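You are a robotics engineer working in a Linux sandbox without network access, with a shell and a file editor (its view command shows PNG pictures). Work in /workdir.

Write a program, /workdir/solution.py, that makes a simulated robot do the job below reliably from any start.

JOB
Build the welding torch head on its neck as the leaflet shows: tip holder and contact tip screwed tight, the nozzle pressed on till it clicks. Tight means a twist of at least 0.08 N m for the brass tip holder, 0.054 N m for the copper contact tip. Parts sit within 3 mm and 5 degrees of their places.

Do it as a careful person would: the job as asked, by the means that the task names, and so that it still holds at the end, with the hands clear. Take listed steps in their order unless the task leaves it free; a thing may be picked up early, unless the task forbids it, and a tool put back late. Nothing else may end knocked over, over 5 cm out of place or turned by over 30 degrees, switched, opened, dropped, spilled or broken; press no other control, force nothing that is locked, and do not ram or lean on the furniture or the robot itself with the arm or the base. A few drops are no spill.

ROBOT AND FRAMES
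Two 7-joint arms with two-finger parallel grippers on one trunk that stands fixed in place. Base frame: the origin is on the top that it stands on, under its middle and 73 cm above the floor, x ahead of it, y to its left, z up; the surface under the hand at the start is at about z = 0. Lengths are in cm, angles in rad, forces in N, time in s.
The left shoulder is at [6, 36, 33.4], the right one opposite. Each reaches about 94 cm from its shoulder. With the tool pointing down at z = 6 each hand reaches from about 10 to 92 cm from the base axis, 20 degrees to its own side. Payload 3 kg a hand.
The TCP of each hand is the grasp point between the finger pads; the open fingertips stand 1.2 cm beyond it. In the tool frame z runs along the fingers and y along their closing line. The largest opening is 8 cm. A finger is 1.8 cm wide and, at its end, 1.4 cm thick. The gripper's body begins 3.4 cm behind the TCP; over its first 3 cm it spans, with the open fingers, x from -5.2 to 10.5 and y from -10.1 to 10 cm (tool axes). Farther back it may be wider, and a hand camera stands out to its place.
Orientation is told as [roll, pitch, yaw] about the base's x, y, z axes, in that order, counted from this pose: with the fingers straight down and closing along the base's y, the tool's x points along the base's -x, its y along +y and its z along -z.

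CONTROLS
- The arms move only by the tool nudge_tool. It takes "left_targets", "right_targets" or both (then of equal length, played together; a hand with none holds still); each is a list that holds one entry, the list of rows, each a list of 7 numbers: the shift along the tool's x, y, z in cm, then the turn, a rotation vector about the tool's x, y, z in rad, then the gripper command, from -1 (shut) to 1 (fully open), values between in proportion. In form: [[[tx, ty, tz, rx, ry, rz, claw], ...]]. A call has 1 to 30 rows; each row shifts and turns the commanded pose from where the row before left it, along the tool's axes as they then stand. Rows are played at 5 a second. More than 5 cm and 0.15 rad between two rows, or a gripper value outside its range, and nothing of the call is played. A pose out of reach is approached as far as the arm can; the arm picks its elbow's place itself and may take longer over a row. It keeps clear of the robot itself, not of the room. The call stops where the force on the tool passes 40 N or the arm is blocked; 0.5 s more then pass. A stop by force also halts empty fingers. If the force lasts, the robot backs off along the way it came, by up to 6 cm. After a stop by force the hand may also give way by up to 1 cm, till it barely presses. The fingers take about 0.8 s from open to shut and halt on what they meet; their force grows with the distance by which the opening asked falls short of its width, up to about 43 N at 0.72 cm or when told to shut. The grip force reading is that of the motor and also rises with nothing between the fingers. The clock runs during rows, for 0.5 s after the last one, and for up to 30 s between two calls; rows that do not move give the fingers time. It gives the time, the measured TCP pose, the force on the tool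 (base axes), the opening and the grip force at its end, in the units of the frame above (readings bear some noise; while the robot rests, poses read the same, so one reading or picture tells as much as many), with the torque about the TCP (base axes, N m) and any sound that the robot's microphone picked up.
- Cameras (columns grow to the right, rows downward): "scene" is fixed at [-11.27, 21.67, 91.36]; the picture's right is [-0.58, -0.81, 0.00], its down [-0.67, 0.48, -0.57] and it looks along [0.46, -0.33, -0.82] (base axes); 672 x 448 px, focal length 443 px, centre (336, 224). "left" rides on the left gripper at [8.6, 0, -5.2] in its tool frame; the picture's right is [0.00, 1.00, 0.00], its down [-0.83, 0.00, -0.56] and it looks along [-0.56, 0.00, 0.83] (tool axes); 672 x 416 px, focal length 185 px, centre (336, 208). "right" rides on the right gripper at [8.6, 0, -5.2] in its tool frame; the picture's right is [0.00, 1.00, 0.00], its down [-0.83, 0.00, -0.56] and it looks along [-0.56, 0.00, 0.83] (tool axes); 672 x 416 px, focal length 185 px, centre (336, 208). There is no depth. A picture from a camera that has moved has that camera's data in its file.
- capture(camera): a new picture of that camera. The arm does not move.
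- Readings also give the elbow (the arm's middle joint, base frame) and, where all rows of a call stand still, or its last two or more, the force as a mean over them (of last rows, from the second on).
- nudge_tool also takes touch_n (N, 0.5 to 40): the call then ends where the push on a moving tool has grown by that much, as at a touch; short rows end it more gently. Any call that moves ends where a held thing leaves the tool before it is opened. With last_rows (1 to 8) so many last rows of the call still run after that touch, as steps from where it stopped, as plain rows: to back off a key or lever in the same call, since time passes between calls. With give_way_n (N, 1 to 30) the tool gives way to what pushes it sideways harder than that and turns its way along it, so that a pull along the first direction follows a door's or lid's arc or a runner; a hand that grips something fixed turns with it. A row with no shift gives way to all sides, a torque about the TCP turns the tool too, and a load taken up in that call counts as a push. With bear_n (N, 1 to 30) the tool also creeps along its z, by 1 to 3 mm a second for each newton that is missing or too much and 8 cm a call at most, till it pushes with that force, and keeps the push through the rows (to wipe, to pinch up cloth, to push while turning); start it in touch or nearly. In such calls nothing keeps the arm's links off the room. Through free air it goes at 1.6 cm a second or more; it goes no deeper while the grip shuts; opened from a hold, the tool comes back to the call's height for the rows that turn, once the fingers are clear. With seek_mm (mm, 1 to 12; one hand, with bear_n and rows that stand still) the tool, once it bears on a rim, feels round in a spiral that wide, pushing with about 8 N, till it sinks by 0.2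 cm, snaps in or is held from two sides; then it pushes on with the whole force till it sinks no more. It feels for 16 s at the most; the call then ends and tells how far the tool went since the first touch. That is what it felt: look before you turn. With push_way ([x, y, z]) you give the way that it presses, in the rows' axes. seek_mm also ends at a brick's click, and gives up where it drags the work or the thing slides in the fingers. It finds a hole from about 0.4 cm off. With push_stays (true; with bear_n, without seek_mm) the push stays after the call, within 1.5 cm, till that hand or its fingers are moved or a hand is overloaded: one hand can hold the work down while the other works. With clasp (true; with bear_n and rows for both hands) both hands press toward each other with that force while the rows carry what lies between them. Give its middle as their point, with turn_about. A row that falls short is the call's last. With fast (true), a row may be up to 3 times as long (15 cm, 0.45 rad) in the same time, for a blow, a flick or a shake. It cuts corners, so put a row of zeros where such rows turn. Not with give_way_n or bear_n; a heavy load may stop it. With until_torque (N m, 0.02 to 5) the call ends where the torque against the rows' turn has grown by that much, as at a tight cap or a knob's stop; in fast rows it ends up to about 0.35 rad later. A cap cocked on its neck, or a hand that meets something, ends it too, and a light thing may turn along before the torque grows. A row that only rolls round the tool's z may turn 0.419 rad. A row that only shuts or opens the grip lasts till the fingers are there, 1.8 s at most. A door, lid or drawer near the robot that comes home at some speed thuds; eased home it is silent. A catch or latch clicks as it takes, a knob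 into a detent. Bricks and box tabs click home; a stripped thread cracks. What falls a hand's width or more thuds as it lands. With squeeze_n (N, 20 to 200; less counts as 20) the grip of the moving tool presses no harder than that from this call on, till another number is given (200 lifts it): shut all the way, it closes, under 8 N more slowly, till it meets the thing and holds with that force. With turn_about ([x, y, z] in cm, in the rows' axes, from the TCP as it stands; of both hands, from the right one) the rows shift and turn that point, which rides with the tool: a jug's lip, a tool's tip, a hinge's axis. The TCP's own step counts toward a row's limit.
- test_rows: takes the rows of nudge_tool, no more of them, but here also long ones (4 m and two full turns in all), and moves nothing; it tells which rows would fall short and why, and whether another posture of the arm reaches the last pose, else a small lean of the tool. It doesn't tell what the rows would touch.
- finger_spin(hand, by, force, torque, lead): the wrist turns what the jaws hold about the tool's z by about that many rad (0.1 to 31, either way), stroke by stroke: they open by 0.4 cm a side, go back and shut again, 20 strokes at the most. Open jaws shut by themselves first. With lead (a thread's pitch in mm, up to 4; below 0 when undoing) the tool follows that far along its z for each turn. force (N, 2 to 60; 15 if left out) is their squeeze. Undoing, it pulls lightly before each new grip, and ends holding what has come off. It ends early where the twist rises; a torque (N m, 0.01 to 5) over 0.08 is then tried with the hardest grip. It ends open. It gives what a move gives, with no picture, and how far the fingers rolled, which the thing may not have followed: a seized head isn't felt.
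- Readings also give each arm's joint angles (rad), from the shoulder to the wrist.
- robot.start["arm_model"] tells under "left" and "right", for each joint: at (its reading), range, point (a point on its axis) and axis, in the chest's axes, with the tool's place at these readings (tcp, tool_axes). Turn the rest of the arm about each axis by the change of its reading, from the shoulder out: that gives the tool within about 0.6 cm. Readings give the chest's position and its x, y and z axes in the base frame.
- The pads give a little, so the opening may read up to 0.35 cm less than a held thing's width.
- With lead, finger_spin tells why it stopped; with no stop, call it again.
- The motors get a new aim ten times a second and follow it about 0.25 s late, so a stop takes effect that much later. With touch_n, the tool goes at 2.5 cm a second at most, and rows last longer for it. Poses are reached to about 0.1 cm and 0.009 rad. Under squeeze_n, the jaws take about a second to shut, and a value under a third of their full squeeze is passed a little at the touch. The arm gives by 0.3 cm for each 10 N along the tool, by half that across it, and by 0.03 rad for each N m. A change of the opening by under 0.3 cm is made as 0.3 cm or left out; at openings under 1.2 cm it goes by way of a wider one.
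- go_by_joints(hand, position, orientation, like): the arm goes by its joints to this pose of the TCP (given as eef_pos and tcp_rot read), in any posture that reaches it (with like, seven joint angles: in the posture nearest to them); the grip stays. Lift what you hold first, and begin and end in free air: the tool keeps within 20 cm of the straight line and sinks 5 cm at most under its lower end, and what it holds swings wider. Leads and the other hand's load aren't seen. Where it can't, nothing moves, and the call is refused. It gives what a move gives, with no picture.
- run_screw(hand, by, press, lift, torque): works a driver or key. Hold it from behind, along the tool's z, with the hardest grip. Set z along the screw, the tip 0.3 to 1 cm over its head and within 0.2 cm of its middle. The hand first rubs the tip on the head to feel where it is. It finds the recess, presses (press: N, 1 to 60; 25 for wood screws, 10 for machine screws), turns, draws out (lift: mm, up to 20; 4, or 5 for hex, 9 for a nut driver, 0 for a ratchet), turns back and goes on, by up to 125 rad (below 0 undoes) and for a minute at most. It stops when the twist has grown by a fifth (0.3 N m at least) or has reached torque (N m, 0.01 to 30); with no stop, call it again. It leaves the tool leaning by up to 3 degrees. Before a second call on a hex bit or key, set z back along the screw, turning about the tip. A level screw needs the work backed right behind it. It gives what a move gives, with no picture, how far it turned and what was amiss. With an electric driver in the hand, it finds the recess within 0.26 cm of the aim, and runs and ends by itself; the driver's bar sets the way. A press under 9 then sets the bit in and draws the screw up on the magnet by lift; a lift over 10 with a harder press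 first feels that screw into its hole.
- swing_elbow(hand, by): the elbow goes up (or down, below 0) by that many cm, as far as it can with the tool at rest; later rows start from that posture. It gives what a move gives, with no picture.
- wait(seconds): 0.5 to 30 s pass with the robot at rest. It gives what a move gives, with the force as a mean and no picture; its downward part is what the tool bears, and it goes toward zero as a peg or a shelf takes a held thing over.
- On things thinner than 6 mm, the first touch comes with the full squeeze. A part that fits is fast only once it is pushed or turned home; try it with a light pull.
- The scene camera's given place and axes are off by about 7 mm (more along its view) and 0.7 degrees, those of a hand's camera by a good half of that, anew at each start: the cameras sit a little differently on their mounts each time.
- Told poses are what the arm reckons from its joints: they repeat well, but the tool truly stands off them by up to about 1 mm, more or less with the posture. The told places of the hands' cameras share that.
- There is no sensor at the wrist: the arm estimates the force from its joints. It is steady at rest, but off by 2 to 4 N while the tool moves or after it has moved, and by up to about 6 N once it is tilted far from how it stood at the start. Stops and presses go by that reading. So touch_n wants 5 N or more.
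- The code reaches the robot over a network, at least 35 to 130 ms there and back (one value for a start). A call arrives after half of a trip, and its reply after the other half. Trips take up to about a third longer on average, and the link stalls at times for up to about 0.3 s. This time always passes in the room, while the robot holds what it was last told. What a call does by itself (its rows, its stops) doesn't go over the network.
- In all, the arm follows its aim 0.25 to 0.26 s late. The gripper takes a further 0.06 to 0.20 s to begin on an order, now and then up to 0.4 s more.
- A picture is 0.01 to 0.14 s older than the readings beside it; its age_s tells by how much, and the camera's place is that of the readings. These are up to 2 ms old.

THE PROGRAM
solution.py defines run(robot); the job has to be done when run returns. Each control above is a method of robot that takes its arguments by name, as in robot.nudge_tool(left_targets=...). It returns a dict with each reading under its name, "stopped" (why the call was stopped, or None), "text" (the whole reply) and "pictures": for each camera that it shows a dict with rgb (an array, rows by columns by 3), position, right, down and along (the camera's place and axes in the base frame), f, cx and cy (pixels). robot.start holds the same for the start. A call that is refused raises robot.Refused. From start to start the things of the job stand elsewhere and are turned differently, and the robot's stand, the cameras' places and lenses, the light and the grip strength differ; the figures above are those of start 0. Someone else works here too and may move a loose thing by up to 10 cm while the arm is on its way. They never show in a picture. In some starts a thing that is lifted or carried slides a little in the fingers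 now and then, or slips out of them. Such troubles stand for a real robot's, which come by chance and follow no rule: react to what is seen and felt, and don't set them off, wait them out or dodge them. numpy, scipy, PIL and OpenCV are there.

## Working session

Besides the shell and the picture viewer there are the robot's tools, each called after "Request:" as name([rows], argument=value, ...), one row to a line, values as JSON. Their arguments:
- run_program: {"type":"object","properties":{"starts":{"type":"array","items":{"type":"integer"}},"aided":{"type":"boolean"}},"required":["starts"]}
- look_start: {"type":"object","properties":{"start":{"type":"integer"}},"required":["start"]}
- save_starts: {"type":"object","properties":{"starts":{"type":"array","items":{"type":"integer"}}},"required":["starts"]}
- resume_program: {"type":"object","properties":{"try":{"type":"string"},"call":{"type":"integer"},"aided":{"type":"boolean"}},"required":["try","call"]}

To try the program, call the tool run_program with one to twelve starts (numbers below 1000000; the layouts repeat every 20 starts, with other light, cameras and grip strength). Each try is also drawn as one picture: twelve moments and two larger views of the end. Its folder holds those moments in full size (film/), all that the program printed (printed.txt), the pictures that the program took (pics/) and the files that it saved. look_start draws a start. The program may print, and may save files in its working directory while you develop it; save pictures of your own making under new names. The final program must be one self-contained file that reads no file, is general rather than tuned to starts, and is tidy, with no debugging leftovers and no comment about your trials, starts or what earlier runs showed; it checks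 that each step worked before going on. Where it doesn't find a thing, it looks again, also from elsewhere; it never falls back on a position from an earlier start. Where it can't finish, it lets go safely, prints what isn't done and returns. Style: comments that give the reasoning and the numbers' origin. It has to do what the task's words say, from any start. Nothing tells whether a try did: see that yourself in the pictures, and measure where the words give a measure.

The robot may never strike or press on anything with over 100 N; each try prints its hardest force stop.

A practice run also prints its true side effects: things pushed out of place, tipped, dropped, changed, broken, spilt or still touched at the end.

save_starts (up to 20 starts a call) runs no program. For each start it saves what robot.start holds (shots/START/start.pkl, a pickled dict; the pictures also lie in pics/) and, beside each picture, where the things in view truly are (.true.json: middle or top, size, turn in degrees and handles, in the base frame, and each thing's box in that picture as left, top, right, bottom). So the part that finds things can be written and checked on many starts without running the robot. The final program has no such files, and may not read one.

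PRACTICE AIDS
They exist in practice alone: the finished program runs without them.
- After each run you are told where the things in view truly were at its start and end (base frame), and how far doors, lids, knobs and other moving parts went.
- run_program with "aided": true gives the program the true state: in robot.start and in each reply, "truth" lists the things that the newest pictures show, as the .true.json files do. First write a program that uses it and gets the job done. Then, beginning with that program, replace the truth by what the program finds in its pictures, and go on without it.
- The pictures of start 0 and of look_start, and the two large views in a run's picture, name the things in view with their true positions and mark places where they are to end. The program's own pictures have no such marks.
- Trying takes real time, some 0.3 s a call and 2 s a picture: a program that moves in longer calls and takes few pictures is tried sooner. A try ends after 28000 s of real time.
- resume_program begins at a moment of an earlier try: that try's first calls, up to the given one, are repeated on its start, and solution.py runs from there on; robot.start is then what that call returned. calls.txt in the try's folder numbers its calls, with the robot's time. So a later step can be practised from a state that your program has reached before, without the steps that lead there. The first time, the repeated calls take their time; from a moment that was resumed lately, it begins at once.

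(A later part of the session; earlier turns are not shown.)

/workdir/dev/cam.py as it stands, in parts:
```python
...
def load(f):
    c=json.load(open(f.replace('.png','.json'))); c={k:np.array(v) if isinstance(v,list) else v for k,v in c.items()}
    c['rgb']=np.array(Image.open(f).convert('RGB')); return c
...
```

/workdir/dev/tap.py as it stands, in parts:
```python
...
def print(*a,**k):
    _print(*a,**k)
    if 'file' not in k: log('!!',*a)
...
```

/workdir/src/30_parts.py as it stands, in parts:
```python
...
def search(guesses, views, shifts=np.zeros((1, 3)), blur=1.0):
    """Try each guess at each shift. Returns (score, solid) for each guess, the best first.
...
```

```bash
cd /workdir; cat > dev/chk.py <<'E'
import pickle,glob,sys,re,numpy as np
Z=dict(ring=7.6,holder=9.5,diffuser=9.3,tip=11.65,nozzle=9.4)
for f in sorted(glob.glob('/workdir/runs/%s*/rec.pkl'%sys.argv[1])):
    start,rec=pickle.load(open(f,'rb')); last={}; sp=[]; heard=[]
    for n,k,r in rec:
        if isinstance(r,tuple): continue
        for t in r.get('truth',[]):
            nm=t['name'].split()[-1]
            if nm in Z and t['name']!='ring choke': last[nm]=t
        if n=='finger_spin':
            h=k['hand']; m=re.search(r'rolled[^0-9]*([0-9.]+)',r['text']); sp.append('%s%s'%(m.group(1) if m else '?','T' if 'rose to the torque' in (r['stopped'] or '') else ('-' if not r['stopped'] else '!')))
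        if r.get('heard'): heard.append(str(r['heard']))
    print(f.split('/')[-2],' '.join('%s %+.1f/%s'%(n[:3],last[n]['centre'][2]-Z[n],last[n]['tilt']) for n in Z if n in last),'|',*sp,'|',*heard)
if len(sys.argv)>2:
    for n,k,r in rec:
        if n=='finger_spin': print(k,'\n',r['text'][:700].replace('\n',' | '),'\n')
E
python3 dev/chk.py 048; python3 dev/chk.py 049 v | cut -c1-900
```

```text
048_start100 rin +0.0/1 hol +0.0/0 dif +0.0/1 tip +0.0/0 noz +0.1/2 | 20.246- 9.512T 0.017T 20.246- 4.555T 0.035T | snap
048_start103 rin +0.0/0 hol +0.0/0 dif +0.0/0 tip +0.0/0 noz +0.1/1 | 19.373- 8.395T 0.192T 17.628- 7.243T 0.995- | snap
048_start109 rin +0.0/0 hol +0.0/0 dif +0.0/0 tip +0.0/0 noz +0.1/1 | 20.246- 6.475T 0.367T 20.246- 5.201T 0.995- | snap
048_start112 rin +0.0/0 hol -0.1/0 dif +0.0/0 tip -0.1/0 noz +0.1/0 | 20.246- 7.278T 0.035T 20.246- 8.151T 0.995- | snap
048_start113 rin +0.0/0 hol +0.0/0 dif +0.0/0 tip +0.0/0 noz +0.1/1 | 19.548- 7.487T 0.524T 20.071- 5.009T 0.035T | snap
048_start116 rin +0.0/0 hol +0.0/0 dif +0.0/1 tip -0.1/0 noz +0.2/2 | 20.071- 8.325T 0.646T 20.071- 4.992T 0.035T | snap
049_start200 rin +0.0/0 hol +0.0/0 dif +0.0/0 tip -0.1/0 noz +0.1/1 | 20.42- 6.737T 0.035T 20.246- 4.555T 0.035T | snap
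049_start201 rin +0.0/0 hol -0.1/0 dif +0.0/0 tip -0.1/0 noz +0.1/0 | 20.246- 7.365T 0.035T 20.246- 5.009T 0.454T | snap
049_start202 rin +0.0/0 hol +0.0/0 dif +0.0/0 tip +0.0/0 noz +0.1/1 | 20.071- 6.999T 0.035T 20.071- 5.009T 0.052T | snap
049_start203 rin +0.0/0 hol +0.0/0 dif +0.0/0 tip +0.0/0 noz +0.1/1 | 19.373- 5.812T 0.035T 17.628- 7.243T 0.052T | snap
049_start204 rin +0.0/0 hol -0.1/0 dif +0.0/0 tip -0.1/0 noz +0.1/1 | 20.246- 6.807T 0.454T 20.246- 5.009T 0.995- | snap
049_start205 rin +0.0/0 hol +0.0/0 dif +0.0/0 tip +0.0/0 noz +0.1/1 | 19.199- 6.597T 0.035T 19.024- 5.445T 0.035T | snap
049_start206 rin +0.0/0 hol -0.1/0 dif +0.0/0 tip -0.1/0 noz +0.1/1 | 20.246- 6.789T 0.401T 20.246- 5.463T 0.035T | snap
049_start207 rin +0.0/0 hol -0.1/0 dif +0.0/0 tip -0.1/0 noz +0.1/0 | 20.246- 6.789T 0.995- 20.246- 5.428T 0.995- | snap
049_start208 rin +0.0/0 hol +0.0/0 dif +0.0/0 tip +0.0/0 noz +0.1/0 | 17.104- 9.948T 0.035T 20.246- 5.603T 0.035T | snap
049_start209 rin +0.0/0 hol -0.1/0 dif +0.0/0 tip -0.1/0 noz +0.2/1 | 20.246- 7.243T 0.995- 20.246- 4.992T 0.995- | snap
049_start210 rin +0.0/0 hol +0.0/0 dif +0.0/0 tip +0.0/0 noz +0.1/1 | 19.199- 8.587T 0.035T 17.453- 7.243T 0.035T | snap
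049_start211 rin +0.0/0 hol -0.1/0 dif +0.0/0 tip -0.1/0 noz +0.2/1 | 17.802- 9.495T 0.035T 20.071- 7.4T 0.035T | thud snap
{'hand': 'right', 'by': 31, 'force': 22, 'torque': 0.12, 'lead': 1.25} 
 t: 650.6 | left_eef_pos: [54.92, 62.09, 37.79] | left_tcp_rot: [-0.031, 0.054, -0.084] | left_wrist_force: [-1.2, -1.4, -0.6] | left_mean force: [-1.18, -1.38, -0.69] | left_ft_torque: [0.32, 0.02, 0.05] | left_opening: 2.91 | left_finger_force: 0.1 | left_joint angles: [-1.634, 0.068, 1.171, 1.902, -0.068, 1.276, -0.524] | left_elbow: [13.22, 41.81, 64.7] | right_eef_pos: [37.04, 1.98, 10.56] | right_tcp_rot: [-0.009, 0.014, -1.606] | right_wrist_force: [0.6, 2.4, 1.7] | right_mean force: [0.63, 2.28, 1.79] | right_ft_torque: [-0.33, -0.06, -0.05] | right_opening: 2.21 | right_finger_force: 0.1 | right_joint angles: [1.759, 0.38, -0.815, 2.405, 0.588, 0.538, 2.07] | right_elbow: [8.69, -18.19, 60.6] | chest position: [-0.01, -0 

{'hand': 'right', 'by': 31, 'force': 22, 'torque': 0.12, 'lead': 1.25} 
 t: 703.9 | left_eef_pos: [54.92, 62.1, 37.79] | left_tcp_rot: [-0.031, 0.054, -0.084] | left_wrist_force: [-2.5, -1.1, 0.0] | left_mean force: [-2.54, -1.07, 0.02] | left_ft_torque: [0.15, -0.34, 0.0] | left_opening: 2.91 | left_finger_force: 0.1 | left_joint angles: [-1.632, 0.068, 1.169, 1.902, -0.066, 1.276, -0.525] | left_elbow: [13.22, 41.81, 64.7] | right_eef_pos: [36.97, 1.9, 10.29] | right_tcp_rot: [0.004, 0.0, 1.19] | right_wrist_force: [-1.1, 0.3, -0.7] | right_mean force: [-1.08, 0.32, -0.61] | right_ft_torque: [-0.09, -0.18, -0.12] | right_opening: 2.21 | right_finger_force: 0.0 | right_joint angles: [1.082, 0.26, -0.183, 2.433, 0.112, 0.457, -0.386] | right_elbow: [14.79, -22.59, 61.88] | chest position: [-0.01, -0. 

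{'hand': 'right', 'by': 1.0, 'force': 30, 'torque': 0.14400000000000002, 'lead': 1.25} 
 t: 715.0 | left_eef_pos: [54.92, 62.1, 37.79] | left_tcp_rot: [-0.031, 0.054, -0.084] | left_wrist_force: [-2.5, -1.1, 0.0] | left_mean force: [-2.51, -1.1, 0.03] | left_ft_torque: [0.14, -0.35, 0.0] | left_opening: 2.91 | left_finger_force: 0.0 | left_joint angles: [-1.632, 0.068, 1.169, 1.902, -0.066, 1.276, -0.525] | left_elbow: [13.22, 41.81, 64.7] | right_eef_pos: [36.97, 1.9, 10.28] | right_tcp_rot: [0.002, 0.0, 1.168] | right_wrist_force: [0.4, 1.4, -0.6] | right_mean force: [0.4, 1.39, -0.62] | right_ft_torque: [-0.16, 0.07, -0.07] | right_opening: 2.21 | right_finger_force: 0.0 | right_joint angles: [1.075, 0.258, -0.176, 2.433, 0.105, 0.456, -0.358] | right_elbow: [14.91, -22.69, 61.9] | chest position: [-0.01, -0.02,  

{'hand': 'left', 'by': 31, 'force': 22, 'torque': 0.081, 'lead': 1.0} 
 t: 1011.1 | left_eef_pos: [37.02, 2.0, 12.33] | left_tcp_rot: [-0.011, 0.005, 1.395] | left_wrist_force: [-0.5, 0.0, -0.5] | left_mean force: [-0.78, -0.02, -0.6] | left_ft_torque: [0.06, -0.17, 0.17] | left_opening: 1.65 | left_finger_force: 0.0 | left_joint angles: [-0.321, 0.321, 1.079, 2.513, -0.579, 0.536, -3.644] | left_elbow: [21.3, 33.4, 62.21] | right_eef_pos: [54.96, -62.14, 37.77] | right_tcp_rot: [0.028, 0.058, 0.084] | right_wrist_force: [0.6, 0.9, -2.0] | right_mean force: [0.49, 0.82, -2.02] | right_ft_torque: [-0.24, -0.09, 0.05] | right_opening: 2.46 | right_finger_force: 0.2 | right_joint angles: [-1.648, 0.079, 1.19, 1.899, -0.082, 1.279, -0.515] | right_elbow: [13.21, -42.1, 64.68] | chest position: [-0.01, - 

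{'hand': 'left', 'by': 31, 'force': 22, 'torque': 0.081, 'lead': 1.0} 
 t: 1073.5 | left_eef_pos: [37.05, 1.96, 12.15] | left_tcp_rot: [-0.002, -0.003, 0.046] | left_wrist_force: [-2.6, -1.6, 1.4] | left_mean force: [-2.6, -1.76, 1.41] | left_ft_torque: [0.42, -0.47, 0.12] | left_opening: 1.74 | left_finger_force: 0.0 | left_joint angles: [0.408, 0.157, 0.403, 2.534, -0.141, 0.463, 0.979] | left_elbow: [16.09, 28.09, 63.4] | right_eef_pos: [54.96, -62.13, 37.77] | right_tcp_rot: [0.028, 0.058, 0.084] | right_wrist_force: [0.5, 0.8, -2.0] | right_mean force: [0.42, 0.8, -1.97] | right_ft_torque: [-0.23, -0.11, 0.05] | right_opening: 2.46 | right_finger_force: 0.0 | right_joint angles: [-1.646, 0.079, 1.187, 1.899, -0.082, 1.279, -0.515] | right_elbow: [13.21, -42.1, 64.68] | chest position: [-0.01, - 

{'hand': 'left', 'by': 1.0, 'force': 30, 'torque': 0.0972, 'lead': 1.0} 
 t: 1085.1 | left_eef_pos: [37.05, 1.95, 12.13] | left_tcp_rot: [-0.001, -0.004, -0.153] | left_wrist_force: [-3.4, -0.8, 1.4] | left_mean force: [-3.34, -0.81, 1.4] | left_ft_torque: [0.13, -0.45, 0.29] | left_opening: 1.71 | left_finger_force: 0.2 | left_joint angles: [0.386, 0.159, 0.424, 2.532, -0.15, 0.464, 0.785] | left_elbow: [16.19, 28.2, 63.39] | right_eef_pos: [54.96, -62.13, 37.77] | right_tcp_rot: [0.028, 0.058, 0.084] | right_wrist_force: [0.6, 0.7, -1.9] | right_mean force: [0.48, 0.78, -1.91] | right_ft_torque: [-0.23, -0.1, 0.06] | right_opening: 2.46 | right_finger_force: 0.0 | right_joint angles: [-1.646, 0.079, 1.187, 1.899, -0.082, 1.279, -0.515] | right_elbow: [13.21, -42.1, 64.68] | chest position: [-0.01, - 
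```

```bash
cd /workdir && cat mk.sh && wc -l src/*.py && ls runs | tail -15 && cat dev/chk.py
```

```text
#!/bin/bash
cd /workdir; cat src/*.py "$@" > solution.py; python3 -c "exec(open('solution.py').read())"
   76 src/10_basics.py
  174 src/20_camera.py
  195 src/30_parts.py
  308 src/45_room.py
   65 src/48_joints.py
  267 src/50_arm.py
  147 src/55_grasps.py
  105 src/60_sight.py
  425 src/70_job.py
 1762 total
048_start112
048_start113
048_start116
049_start200
049_start201
049_start202
049_start203
049_start204
049_start205
049_start206
049_start207
049_start208
049_start209
049_start210
049_start211
import pickle,glob,sys,re,numpy as np
Z=dict(ring=7.6,holder=9.5,diffuser=9.3,tip=11.65,nozzle=9.4)
for f in sorted(glob.glob('/workdir/runs/%s*/rec.pkl'%sys.argv[1])):
    start,rec=pickle.load(open(f,'rb')); last={}; sp=[]; heard=[]
    for n,k,r in rec:
        if isinstance(r,tuple): continue
        for t in r.get('truth',[]):
            nm=t['name'].split()[-1]
            if nm in Z and t['name']!='ring choke': last[nm]=t
        if n=='finger_spin':
            h=k['hand']; m=re.search(r'rolled[^0-9]*([0-9.]+)',r['text']); sp.append('%s%s'%(m.group(1) if m else '?','T' if 'rose to the torque' in (r['stopped'] or '') else ('-' if not r['stopped'] else '!')))
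        if r.get('heard'): heard.append(str(r['heard']))
    print(f.split('/')[-2],' '.join('%s %+.1f/%s'%(n[:3],last[n]['centre'][2]-Z[n],last[n]['tilt']) for n in Z if n in last),'|',*sp,'|',*heard)
if len(sys.argv)>2:
    for n,k,r in rec:
        if n=='finger_spin': print(k,'\n',r['text'][:700].replace('\n',' | '),'\n')
```

```bash
cd /workdir && cat src/10_basics.py src/20_camera.py src/30_parts.py
```

```text
"""Builds a welding torch head on its neck: insulator ring, tip holder (screwed), gas diffuser,
contact tip (screwed) and gas nozzle (pressed till it clicks), in the leaflet's order.

Each hand camera is first calibrated on its own fingers. A survey from high up then finds the
neck, the loose parts and what must not be touched. Parts are placed by fitting their outlines,
as turned shapes, to the pictures, and are looked at again on the way down to them. A part that
stands is taken from above; one that lies is passed to the other hand, which takes it by its top
end. It is lowered onto the neck by feel, and each further step is chosen by what the neck then
shows. After a slip, or where a part has been moved, the robot frees its hands and looks afresh.

Lengths are in cm, angles in rad and forces in N. A pose is a place p with a matrix R whose
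columns are the tool's axes, both in the base frame. The sizes of the parts and of the bench's
fittings were measured in the hand cameras' pictures; none of their places is assumed.
"""
from typing import NamedTuple

import cv2
import numpy as np
from scipy import ndimage
from scipy.optimize import least_squares
from scipy.spatial.transform import Rotation

UP = np.array([0.0, 0.0, 1.0])
TOOL_DOWN = np.diag([-1.0, 1.0, -1.0])  # the tool's axes at roll = pitch = yaw = 0


# ---------------------------------------------------------------- geometry

def unit(v):
    return v / np.linalg.norm(v, axis=-1, keepdims=True)


def turn(rotvec):
    return Rotation.from_rotvec(rotvec).as_matrix()


def rotvec_of(R):
    return Rotation.from_matrix(R).as_rotvec()


def angle_between(A, B):
    return np.linalg.norm(rotvec_of(A.T @ B))


def bend(a, b):
    """The shortest turn from direction a to direction b."""
    normal = np.cross(a, b)
    return turn(unit(normal + 1e-12) * np.arctan2(np.linalg.norm(normal), a @ b))


def heading(angle):
    return np.array([np.cos(angle), np.sin(angle), 0.0])


def frame(z, x):
    """Axes with this z, and an x as near as can be to the one given."""
    z = unit(np.asarray(z, float))
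    x = unit(x - z * np.dot(x, z))
    return np.column_stack([x, np.cross(z, x), z])


def down(yaw):
    """The tool pointing straight down; its camera then looks toward heading(yaw)."""
    return frame(-UP, -heading(yaw))


def across(axis):
    """Two unit vectors square to an axis and to each other."""
    F = frame(axis, np.eye(3)[np.argmin(np.abs(axis))])
    return F[:, 0], F[:, 1]



def grid(*spans):
    """All combinations of the values along each axis."""
    return np.stack(np.meshgrid(*spans, indexing="ij"), -1).reshape(-1, len(spans))


# ---------------------------------------------------------------- cameras

# The hand camera as built, in the tool frame (from the robot's description).
CAMERA_AT = np.array([8.63, 0.0, -5.18])
CAMERA_AXES = frame([-0.5618, 0.0, 0.8273], np.array([0.0, 1.0, 0.0]))


def mounted(error):
    """Place and axes of a hand camera in the tool frame, given how it sits off on its mount."""
    return CAMERA_AT + CAMERA_AXES @ error[:3], CAMERA_AXES @ turn(error[3:6])


def sample(image, pixels):
    """An image's values between pixel centres, which lie at half-integer places."""
    grid = (pixels.reshape(-1, pixels.shape[-2], 2) - 0.5).astype(np.float32)
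    found = cv2.remap(image, grid, None, cv2.INTER_LINEAR, borderMode=cv2.BORDER_REPLICATE)
    return found.reshape(pixels.shape[:-1] + image.shape[2:])


def gripper_boxes(opening):
    """The hand as boxes (low and high corners) in the tool frame, after the robot's description
    and pictures of one hand taken by the other. Its own camera sees the first five."""
    w = opening / 2 - 0.05
    return np.array([
        ((-0.9, w, -0.6), (0.9, w + 1.4, 1.2)), ((-0.9, -w - 1.4, -0.6), (0.9, -w, 1.2)),  # fingertips
        ((-1.1, w + 0.2, -3.4), (1.1, w + 2.7, -0.6)), ((-1.1, -w - 2.7, -3.4), (1.1, -w - 0.2, -0.6)),
        ((-2.1, -10.3, -11), (2.1, 10.3, -3.4)),  # body, which widens toward the wrist
        ((-2.7, -4.5, -11), (2.7, 4.5, -5)), ((-3.2, -4.5, -11), (3.2, 4.5, -7)),
        ((-5.3, -1.7, -8.1), (0, 1.7, -4.3)),  # the box on its back
        ((0, -0.6, -10), (5.5, 0.6, -7.6)), ((5.5, -0.6, -9), (8, 0.6, -6.6)),  # the camera's stalk
        ((7.3, -1.4, -8.5), (10.8, 1.4, -4.7)),  # the camera
        ((-3.3, -10.3, -16), (3.3, 10.3, -10.5)), ((-5.2, -5.2, -30), (5.2, 5.2, -10))])  # wrist


def behind(screen, eye, points):
    """Which points are hidden from the eye by a screen: (place, axes, boxes in that frame)."""
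    p, R, boxes = screen
    rays = R.T @ (points - eye).reshape(-1, 3).T + 1e-9
    low, high = np.moveaxis(boxes - (eye - p) @ R, 1, 0)[..., None] / rays
    enter, leave = np.minimum(low, high).max(1), np.maximum(low, high).min(1)
    return np.any((enter < leave) & (enter < 1) & (leave > 0), 0).reshape(points.shape[:-1])


class View:
    """A picture with the place and axes (right, down, along) of its camera, and the screens
    known to stand in it. `gain` turns the bench's colour into a mid grey."""

    def __init__(self, picture, at, axes, screens=(), gain=1.0):
        self.rgb = (picture["rgb"] * gain).astype(np.float32)
        self.f = picture["f"]
        self.centre = np.array([picture["cx"], picture["cy"]])
        self.at, self.axes, self.screens = at, axes, list(screens)

    def project(self, points):
        local = (points - self.at) @ self.axes
        return local[..., :2] / np.maximum(local[..., 2:], 0.1) * self.f + self.centre

    def inside(self, pixels, margin=2):
        size = np.array(self.rgb.shape[1::-1])
        return np.all((pixels > margin) & (pixels < size - margin), axis=-1)

    def sees(self, points):
        """Which points are in the picture and behind no screen."""
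        seen = ((points - self.at) @ self.axes[:, 2] > 1) & self.inside(self.project(points))
        for screen in self.screens:
            seen &= ~behind(screen, self.at, points)
        return seen

    def unscreened(self):
        """The picture's pixels that show no screen."""
        pixels = np.stack(np.meshgrid(*[np.arange(n) + 0.5 for n in self.rgb.shape[1::-1]]), -1)
        rays = np.dstack([(pixels - self.centre) / self.f, np.ones(pixels.shape[:2])]) @ self.axes.T
        return cv2.erode(np.float32(self.sees(self.at + 100 * rays)), np.ones((9, 9)))

    def normals(self, points, tangents, outward):
        """Picture places of points on an edge, and the edge's normals toward the side `outward`."""
        pixels = self.project(points)
        along = unit(self.project(points + 0.01 * tangents) - pixels + 1e-9)
        normal = along[:, ::-1] * [-1, 1]
        side = np.sum(normal * (self.project(points + 0.01 * outward) - pixels), 1)
        return pixels, normal * np.where(side < 0, -1, 1)[:, None]

    def find_edges(self, pixels, normals, reach, channels, rise):
        """The steepest step within `reach` pixels along each normal, and its steepness.

        `channels` maps colours to the values that matter, `rise` their slopes to the one sought."""
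        steps = np.arange(-reach - 2, reach + 2.01, 0.25)
        line = pixels[:, None] + steps[:, None] * normals[:, None]
        aside = (normals[:, ::-1] * [-1, 1])[:, None]
        profile = sum(sample(self.rgb, line + k * aside) for k in (-1, 0, 1)) / 3
        slope = rise(4 * ndimage.gaussian_filter1d(channels(profile), 3, axis=1, order=1))
        liked = slope * (1 - 0.4 * (steps / reach) ** 2)  # of two like steps, the nearer
        peak = (slope >= np.roll(slope, 1, 1)) & (slope > np.roll(slope, -1, 1)) & (np.abs(steps) <= reach)
        rows, i = np.arange(len(pixels)), np.argmax(np.where(peak, liked, -1e9)[:, 1:-1], 1) + 1
        a, b, c = slope[rows, i - 1], slope[rows, i], slope[rows, i + 1]
        offset = steps[i] + 0.125 * (a - c) / np.minimum(a - 2 * b + c, -1e-6)
        good = peak[rows, i] & self.inside(pixels, reach + 2)
        return pixels + np.where(good, offset, 0)[:, None] * normals, np.where(good, b, 0)


def improve(e, misses, weights, far):
    """Least squares for unknowns e, each counted in its expected spread, which holds it near nil.
    Misses beyond `far` are weighed down afresh in each round."""
    for _ in range(4):
        miss = misses(e)
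        slopes = np.column_stack([(misses(e + 1e-3 * d) - miss) / 1e-3 for d in np.eye(len(e))])
        trust = weights ** 2 / (1 + (miss / far) ** 2)
        e = e - np.linalg.solve(slopes.T * trust @ slopes + np.eye(len(e)), slopes.T * trust @ miss + e)
    return e


def pad_edges(opening):
    """Sharp edges of the black finger pads in the tool frame: points, tangents and outward sides.
    The sizes were measured with a calibrated camera."""
    x, tip, root = 0.822, 1.02, -0.515  # the pad's half width and its two ends
    rows = []
    for side in (1, -1):
        flip, shift = np.array([1, side, 1]), np.array([0, side * opening / 2, 0])
        for a, b, out, n in (((x, 0.1, tip), (x, 0.7, tip), (0, 0, 1), 5),
                             ((-x, 0.05, root), (-x, 0.6, root), (-1, 0, 0), 5),
                             ((x, 0.92, tip), (x, 0.92, root), (0, 1, 0), 12),
                             ((x, 0.785, root), (-x, 0.785, root), (0, 1, 0), 8)):
            a, b = a * flip + shift, b * flip + shift
            rows += [(a + (b - a) * t, b - a, out * flip) for t in np.linspace(0.15, 0.85, n)]
    return [np.array(column) for column in zip(*rows)]


def rough_shift(pictures):
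    """A camera's shift on its mount from the open pads' middles: across its view by where they
    are, along it by how far apart they look. Only the pads are dark against every background."""
    picture, opening = max(pictures, key=lambda pair: pair[1])
    greys = [other["rgb"].mean(2) for other, width in pictures if width > opening - 0.2]
    dark = np.all([grey < 0.55 * np.median(grey[240:350]) for grey in greys], 0).astype(np.float32)
    cover = cv2.blur(dark, (21, 43))  # a pad's size in pixels
    pads = np.array([[0.0, side * (opening / 2 + 0.4), 0.25] for side in (-1, 1)])

    def expected(shift):
        return View(picture, *mounted(np.r_[shift, 0, 0, 0])).project(pads)

    seen = []
    for u, v in expected(np.zeros(3)).astype(int):
        window = cover[v - 20:v + 21, u - 20:u + 21]
        seen.append(np.argwhere(window >= 0.98 * window.max()).mean(0)[::-1] + [u - 19.5, v - 19.5])
    return least_squares(lambda shift: (expected(shift) - seen).ravel(), np.zeros(3)).x


def calibrate(pictures):
    """How a hand camera sits on its mount, from (picture, opening) pairs of the empty fingers.

    Returns the mount's error and the share of the pads' edges that fit it."""
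    # The mount is stated to be good to some 0.4 cm and 0.004 rad an axis. The last unknown is by
    # how many pixels blur moves the edges.
    spread = np.array([0.4] * 3 + [0.004] * 3 + [0.3])
    e = np.r_[rough_shift(pictures), 0, 0, 0, 0] / spread
    for reach in (6, 4, 2.5, 2):
        found, count = [], 0
        for picture, opening in pictures:
            points, tangents, outward = pad_edges(opening)
            view = View(picture, *mounted(e * spread))
            pixels, normals = view.normals(points, tangents, outward)
            edges, steep = view.find_edges(pixels, normals, reach, lambda rgb: rgb.mean(2), lambda slope: slope)
            found.append((view, points[steep > 3], edges[steep > 3], normals[steep > 3]))
            count += len(points)

        def misses(e):
            for view, *_ in found:
                view.at, view.axes = mounted(e * spread)
            return e[6] * spread[6] + np.concatenate([np.sum((view.project(points) - edges) * normals, 1)
                                                      for view, points, edges, normals in found])

        e = improve(e, misses, 1 / 0.5, 0.15 * reach)  # an edge point is good to 0.5 px
    return (e * spread)[:6], np.sum(np.abs(misses(e)) < 0.6) / count


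# ---------------------------------------------------------------- the parts, and finding them

def warmth(rgb):
    """Red less blue as a share of the brightness. Shadows and highlights don't change it: it is
    -0.3 on the blue stand, nil on the bench, and 0.02 to 0.04 on nickel and on cream plastic."""
    return (rgb[..., 0] - rgb[..., 2]) / (rgb.sum(-1) + 30)


class Finish(NamedTuple):
    """A vivid finish has a hue in degrees, and a mix of red, green and blue that is nil on grey.
    A pale one shows by its warmth, and by steps of brightness as far as these can be trusted."""
    hue: float = None
    mix: tuple = None
    trust: float = 0.0

    def channels(self, rgb):
        """How much of the finish there is, scaled like a grey level, and the grey level."""
        tint = rgb @ self.mix if self.mix else 1500 * np.clip(warmth(rgb), -0.015, 0.04)
        return np.float32(np.stack([tint, rgb.mean(-1)], -1))

    def step(self, slopes, mouth, aloft):
        """The step sought across an edge, from the channels' slopes away from the surface: the
        finish fades at the outline, and a bore's mouth is dark. Aloft, a pale part may show
        against the leaflet's paper, which is as warm; there any step will do."""
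        tint, grey = slopes[..., 0], slopes[..., 1]
        outline = np.hypot(tint / 2, grey) if aloft and not self.mix else self.trust * np.abs(grey) - tint
        return np.where(mouth, -grey, outline)

    def shows(self, rgb):
        """How much each pixel looks like this finish, from 0 to 1."""
        hue, saturation, value = cv2.cvtColor(rgb, cv2.COLOR_RGB2HSV).transpose(2, 0, 1)
        vivid = np.clip((saturation - 0.2) / 0.2, 0, 1)
        if self.mix:
            return vivid * np.exp(-(((hue - self.hue + 180) % 360 - 180) / 13) ** 2)
        # The blurred edge of a vivid thing looks pale and warm, too, and so may a black thing.
        pale = (1 - ndimage.maximum_filter(vivid, 5)) * np.clip((value - 50) / 30, 0, 1)
        return pale * np.clip(warmth(rgb) / 0.02, -0.5, 1)


BRASS, COPPER, RED = Finish(45, (0.5, 0.5, -1)), Finish(22, (1, -0.3, -0.7)), Finish(8, (1, -0.7, -0.3))
CREAM, NICKEL = Finish(trust=0.5), Finish(trust=0.1)  # nickel's highlights are not its outline


class Shape:
    """A turned part: (height, radius) up its outside, the radii of the mouths of its bores at the
    bottom and at the top, and where its bottom end belongs. All were measured in pictures.
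    `grips` are the TCP's heights up the part for a hand across its lower half and for one from above."""

    def __init__(self, name, finish, profile, bores, seat, grips=(None, None)):
        self.name, self.finish, self.bores, self.seat = name, finish, bores, seat
        self.low_grip, self.top_grip = grips
        self.length, self.radius = profile[-1][0], max(r for _, r in profile)
        closed = np.array([(0, 0), *profile, (self.length, 0)])
        self.s, self.r = closed[:, 0] - self.length / 2, closed[:, 1]
        self.reversible = bores[0] == bores[1] and profile[0][1] == profile[-1][1]


RING = Shape("insulator ring", CREAM, [(0, 0.975), (1.2, 0.975)], (0.65, 0.65), 7.0, (None, 1.35))
HOLDER = Shape("tip holder", BRASS, [(0, 0.7), (2.52, 0.7), (2.6, 0.62)], (0.48, 0.35), 8.2, (0.38, 2.6))
DIFFUSER = Shape("gas diffuser", RED, [(0, 0.975), (2.2, 0.975)], (0.77, 0.77), 8.2, (0.2, 2.0))
TIP = Shape("contact tip", COPPER, [(0, 0.21), (0.1, 0.3), (0.7, 0.3), (0.7, 0.5), (2.45, 0.5), (3.1, 0.27)],
            (0, 0), 10.1, (0.5, 2.8))
NOZZLE = Shape("gas nozzle", NICKEL, [(0, 1.23), (5.2, 1.23), (7.8, 0.93)], (1.04, 0.78), 5.5, (2.0, 4.9))
PARTS = (RING, HOLDER, DIFFUSER, TIP, NOZZLE)  # in the leaflet's order
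# The neck's brass end: the shoulder that takes the ring, and the threaded stud.
NECK = Shape("neck", BRASS, [(0, 0.575), (1.2, 0.575), (1.2, 0.4), (1.9, 0.4), (2.0, 0.3)], (0, 0), 7.0)


class Solid(NamedTuple):
    """A shape with the place of its middle, and its axis from the bottom end to the top."""
    shape: Shape
    at: np.ndarray
    axis: np.ndarray

    @property
    def aloft(self):
        return self.at[2] > 8.5

    def point(self, height):
        return self.at + np.multiply.outer(np.asarray(height) - self.shape.length / 2, self.axis)

    def out_of(self, p, R):
        """From the frame of a tool at this pose into the base frame."""
        return Solid(self.shape, p + R @ self.at, R @ self.axis)

    def into(self, p, R):
        return Solid(self.shape, (self.at - p) @ R, self.axis @ R)

    def flipped(self):
        return Solid(self.shape, self.at, -self.axis)

    def contains(self, points):
        s = (points - self.at) @ self.axis
        r = np.linalg.norm(points - self.at - s[..., None] * self.axis, axis=-1)
        return r < np.interp(s, self.shape.s, self.shape.r, 0, 0) - 0.03

    def edges(self, view):
        """What a view shows of the outline and of a bore's mouth: points, tangents, sides away
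        from the part's own surface, and which of them belong to the mouth."""
        shape, axis = self.shape, self.axis
        height = (view.at - self.at) @ axis
        front = view.at - self.at - height * axis
        distance, front = np.linalg.norm(front), unit(front + 1e-9)
        aside = np.cross(axis, front)

        def radial(angle):
            return np.multiply.outer(np.cos(angle), front) + np.multiply.outer(np.sin(angle), aside)

        rows = []  # height, radius, angle, tangent (round, along, out), side (out, along), mouth
        s, r = shape.s, shape.r
        ds, dr = unit(np.column_stack([np.diff(s), np.diff(r)])).T
        round_ = np.linspace(0, 2 * np.pi, 36, endpoint=False)
        facing = (ds * (distance * np.cos(round_)[:, None] - r[1:]) - dr * (height - s[1:])) > 0
        for i in range(1, len(ds)):
            # A rim is outline where only one of the two faces that meet in it is turned to the eye.
            rows += [(s[i], r[i], a, 1, 0, 0, ds[i - 1] + ds[i], -dr[i - 1] - dr[i], 0)
                     for a in round_[facing[:, i - 1] != facing[:, i]][::1 if r[i] > 0.45 else 2]]
            # A cone or cylinder is outline along the two lines where the line of sight grazes it.
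            graze = (r[i] + dr[i] / max(ds[i], 1e-9) * (height - s[i])) / max(distance, 1e-9)
            if ds[i] > 0 and abs(graze) < 1:
                n = int((s[i + 1] - s[i]) / (0.2 * shape.radius) + 0.5)
                rows += [(s[i] + t * (s[i + 1] - s[i]), r[i] + t * (r[i + 1] - r[i]), sign * np.arccos(graze),
                          0, ds[i], dr[i], ds[i], -dr[i], 0)
                         for t in (np.arange(n) + 0.5) / max(n, 1) for sign in (1, -1)]
        for end, bore in zip((-1, 1), shape.bores):
            if bore and end * height - shape.length / 2 > 0.3 * distance:
                rows += [(end * shape.length / 2, bore, a, 1, 0, 0, -1, 0, 1) for a in round_[::2]]
        table = np.array(rows)
        out, round_ = radial(table[:, 2]), radial(table[:, 2] + np.pi / 2)
        points = self.at + table[:, :1] * axis + table[:, 1:2] * out
        tangents = table[:, 3:4] * round_ + table[:, 4:5] * axis + table[:, 5:6] * out
        sides, mouth = table[:, 6:7] * out + table[:, 7:8] * axis, table[:, 8] > 0
        sight = points + np.linspace(-2, 2, 20)[:, None, None] * unit(view.at - points)
        keep = view.sees(points) & (mouth | ~self.contains(sight).any(0))
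        return points[keep], tangents[keep], sides[keep], mouth[keep]


def search(guesses, views, shifts=np.zeros((1, 3)), blur=1.0):
    """Try each guess at each shift. Returns (score, solid) for each guess, the best first.

    The score is the mean cosine between the picture's gradient and the edge's normal, so it
    hardly depends on the light; gradients no steeper than the grain count for little."""
    finish = guesses[0].shape.finish
    scores, counts = np.zeros((len(guesses), len(shifts))), np.zeros((len(guesses), 1))
    for view in views:
        smooth = cv2.GaussianBlur(finish.channels(view.rgb), (0, 0), blur)
        slopes = [cv2.Sobel(smooth, cv2.CV_32F, *d, ksize=1) / 2 for d in ((1, 0), (0, 1))]
        for k, guess in enumerate(guesses):
            points, tangents, sides, mouth = guess.edges(view)
            if len(points) < 8:
                continue
            pixels, normals = view.normals(points, tangents, sides)
            pixels = pixels + (view.project(guess.at + shifts) - view.project(guess.at))[:, None]
            (gx, gy), (nx, ny) = (sample(slope, pixels) for slope in slopes), np.float32(normals.T[..., None])
            over, along = (finish.step(slope, mouth, guess.aloft) for slope in (gx * nx + gy * ny, gx * ny - gy * nx))
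            scores[k] += np.sum(over / np.sqrt(over ** 2 + along ** 2 + 16 / blur), 1)
            counts[k] += len(points)
    scores /= counts + 15  # so that a few edge points can't score high by chance
    found = [(row.max(), guess._replace(at=guess.at + shifts[row.argmax()])) for row, guess in zip(scores, guesses)]
    return sorted(found, key=lambda pair: -pair[0])


def refine(solid, views, axes, spread, reaches=(3, 2, 1.5)):
    """Fit a solid to the edges in the views. `spread` is how far it is expected to be off: three
    shifts along and three turns about `axes`."""
    def moved(e):
        return guess.at + axes @ (e[:3] * spread[:3]), turn(axes @ (e[3:] * spread[3:]))

    def misses(e):
        at, R = moved(e)
        return np.concatenate([np.sum((view.project(at + local @ R.T) - edges) * normals, 1)
                               for view, local, edges, normals in found])

    guess, finish, e = solid, solid.shape.finish, np.zeros(6)
    for reach in reaches:
        found, weights = [], []
        for view in views:
            points, tangents, sides, mouth = solid.edges(view)
            if len(points) < 8:
                continue
            pixels, normals = view.normals(points, tangents, sides)
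            edges, steep = view.find_edges(pixels, normals, reach, finish.channels,
                                           lambda slopes: finish.step(slopes, mouth[:, None], guess.aloft))
            keep = steep > 2.5  # grey levels a pixel; the grain reaches about 1.5
            found.append((view, (points[keep] - solid.at) @ moved(e)[1], edges[keep], normals[keep]))
            # Neighbouring edge points err alike, so each counts as good to 1 px at best. A mouth's
            # edge is a chamfer, whose look changes with the light, so it weighs less.
            weights.append((np.minimum(steep / 8, 1) * np.where(mouth, 0.5, 1))[keep])
        if found:
            e = improve(e, misses, np.concatenate(weights), 0.3 * reach)
        at, R = moved(e)
        solid = Solid(guess.shape, at, R @ guess.axis)
    return solid
```

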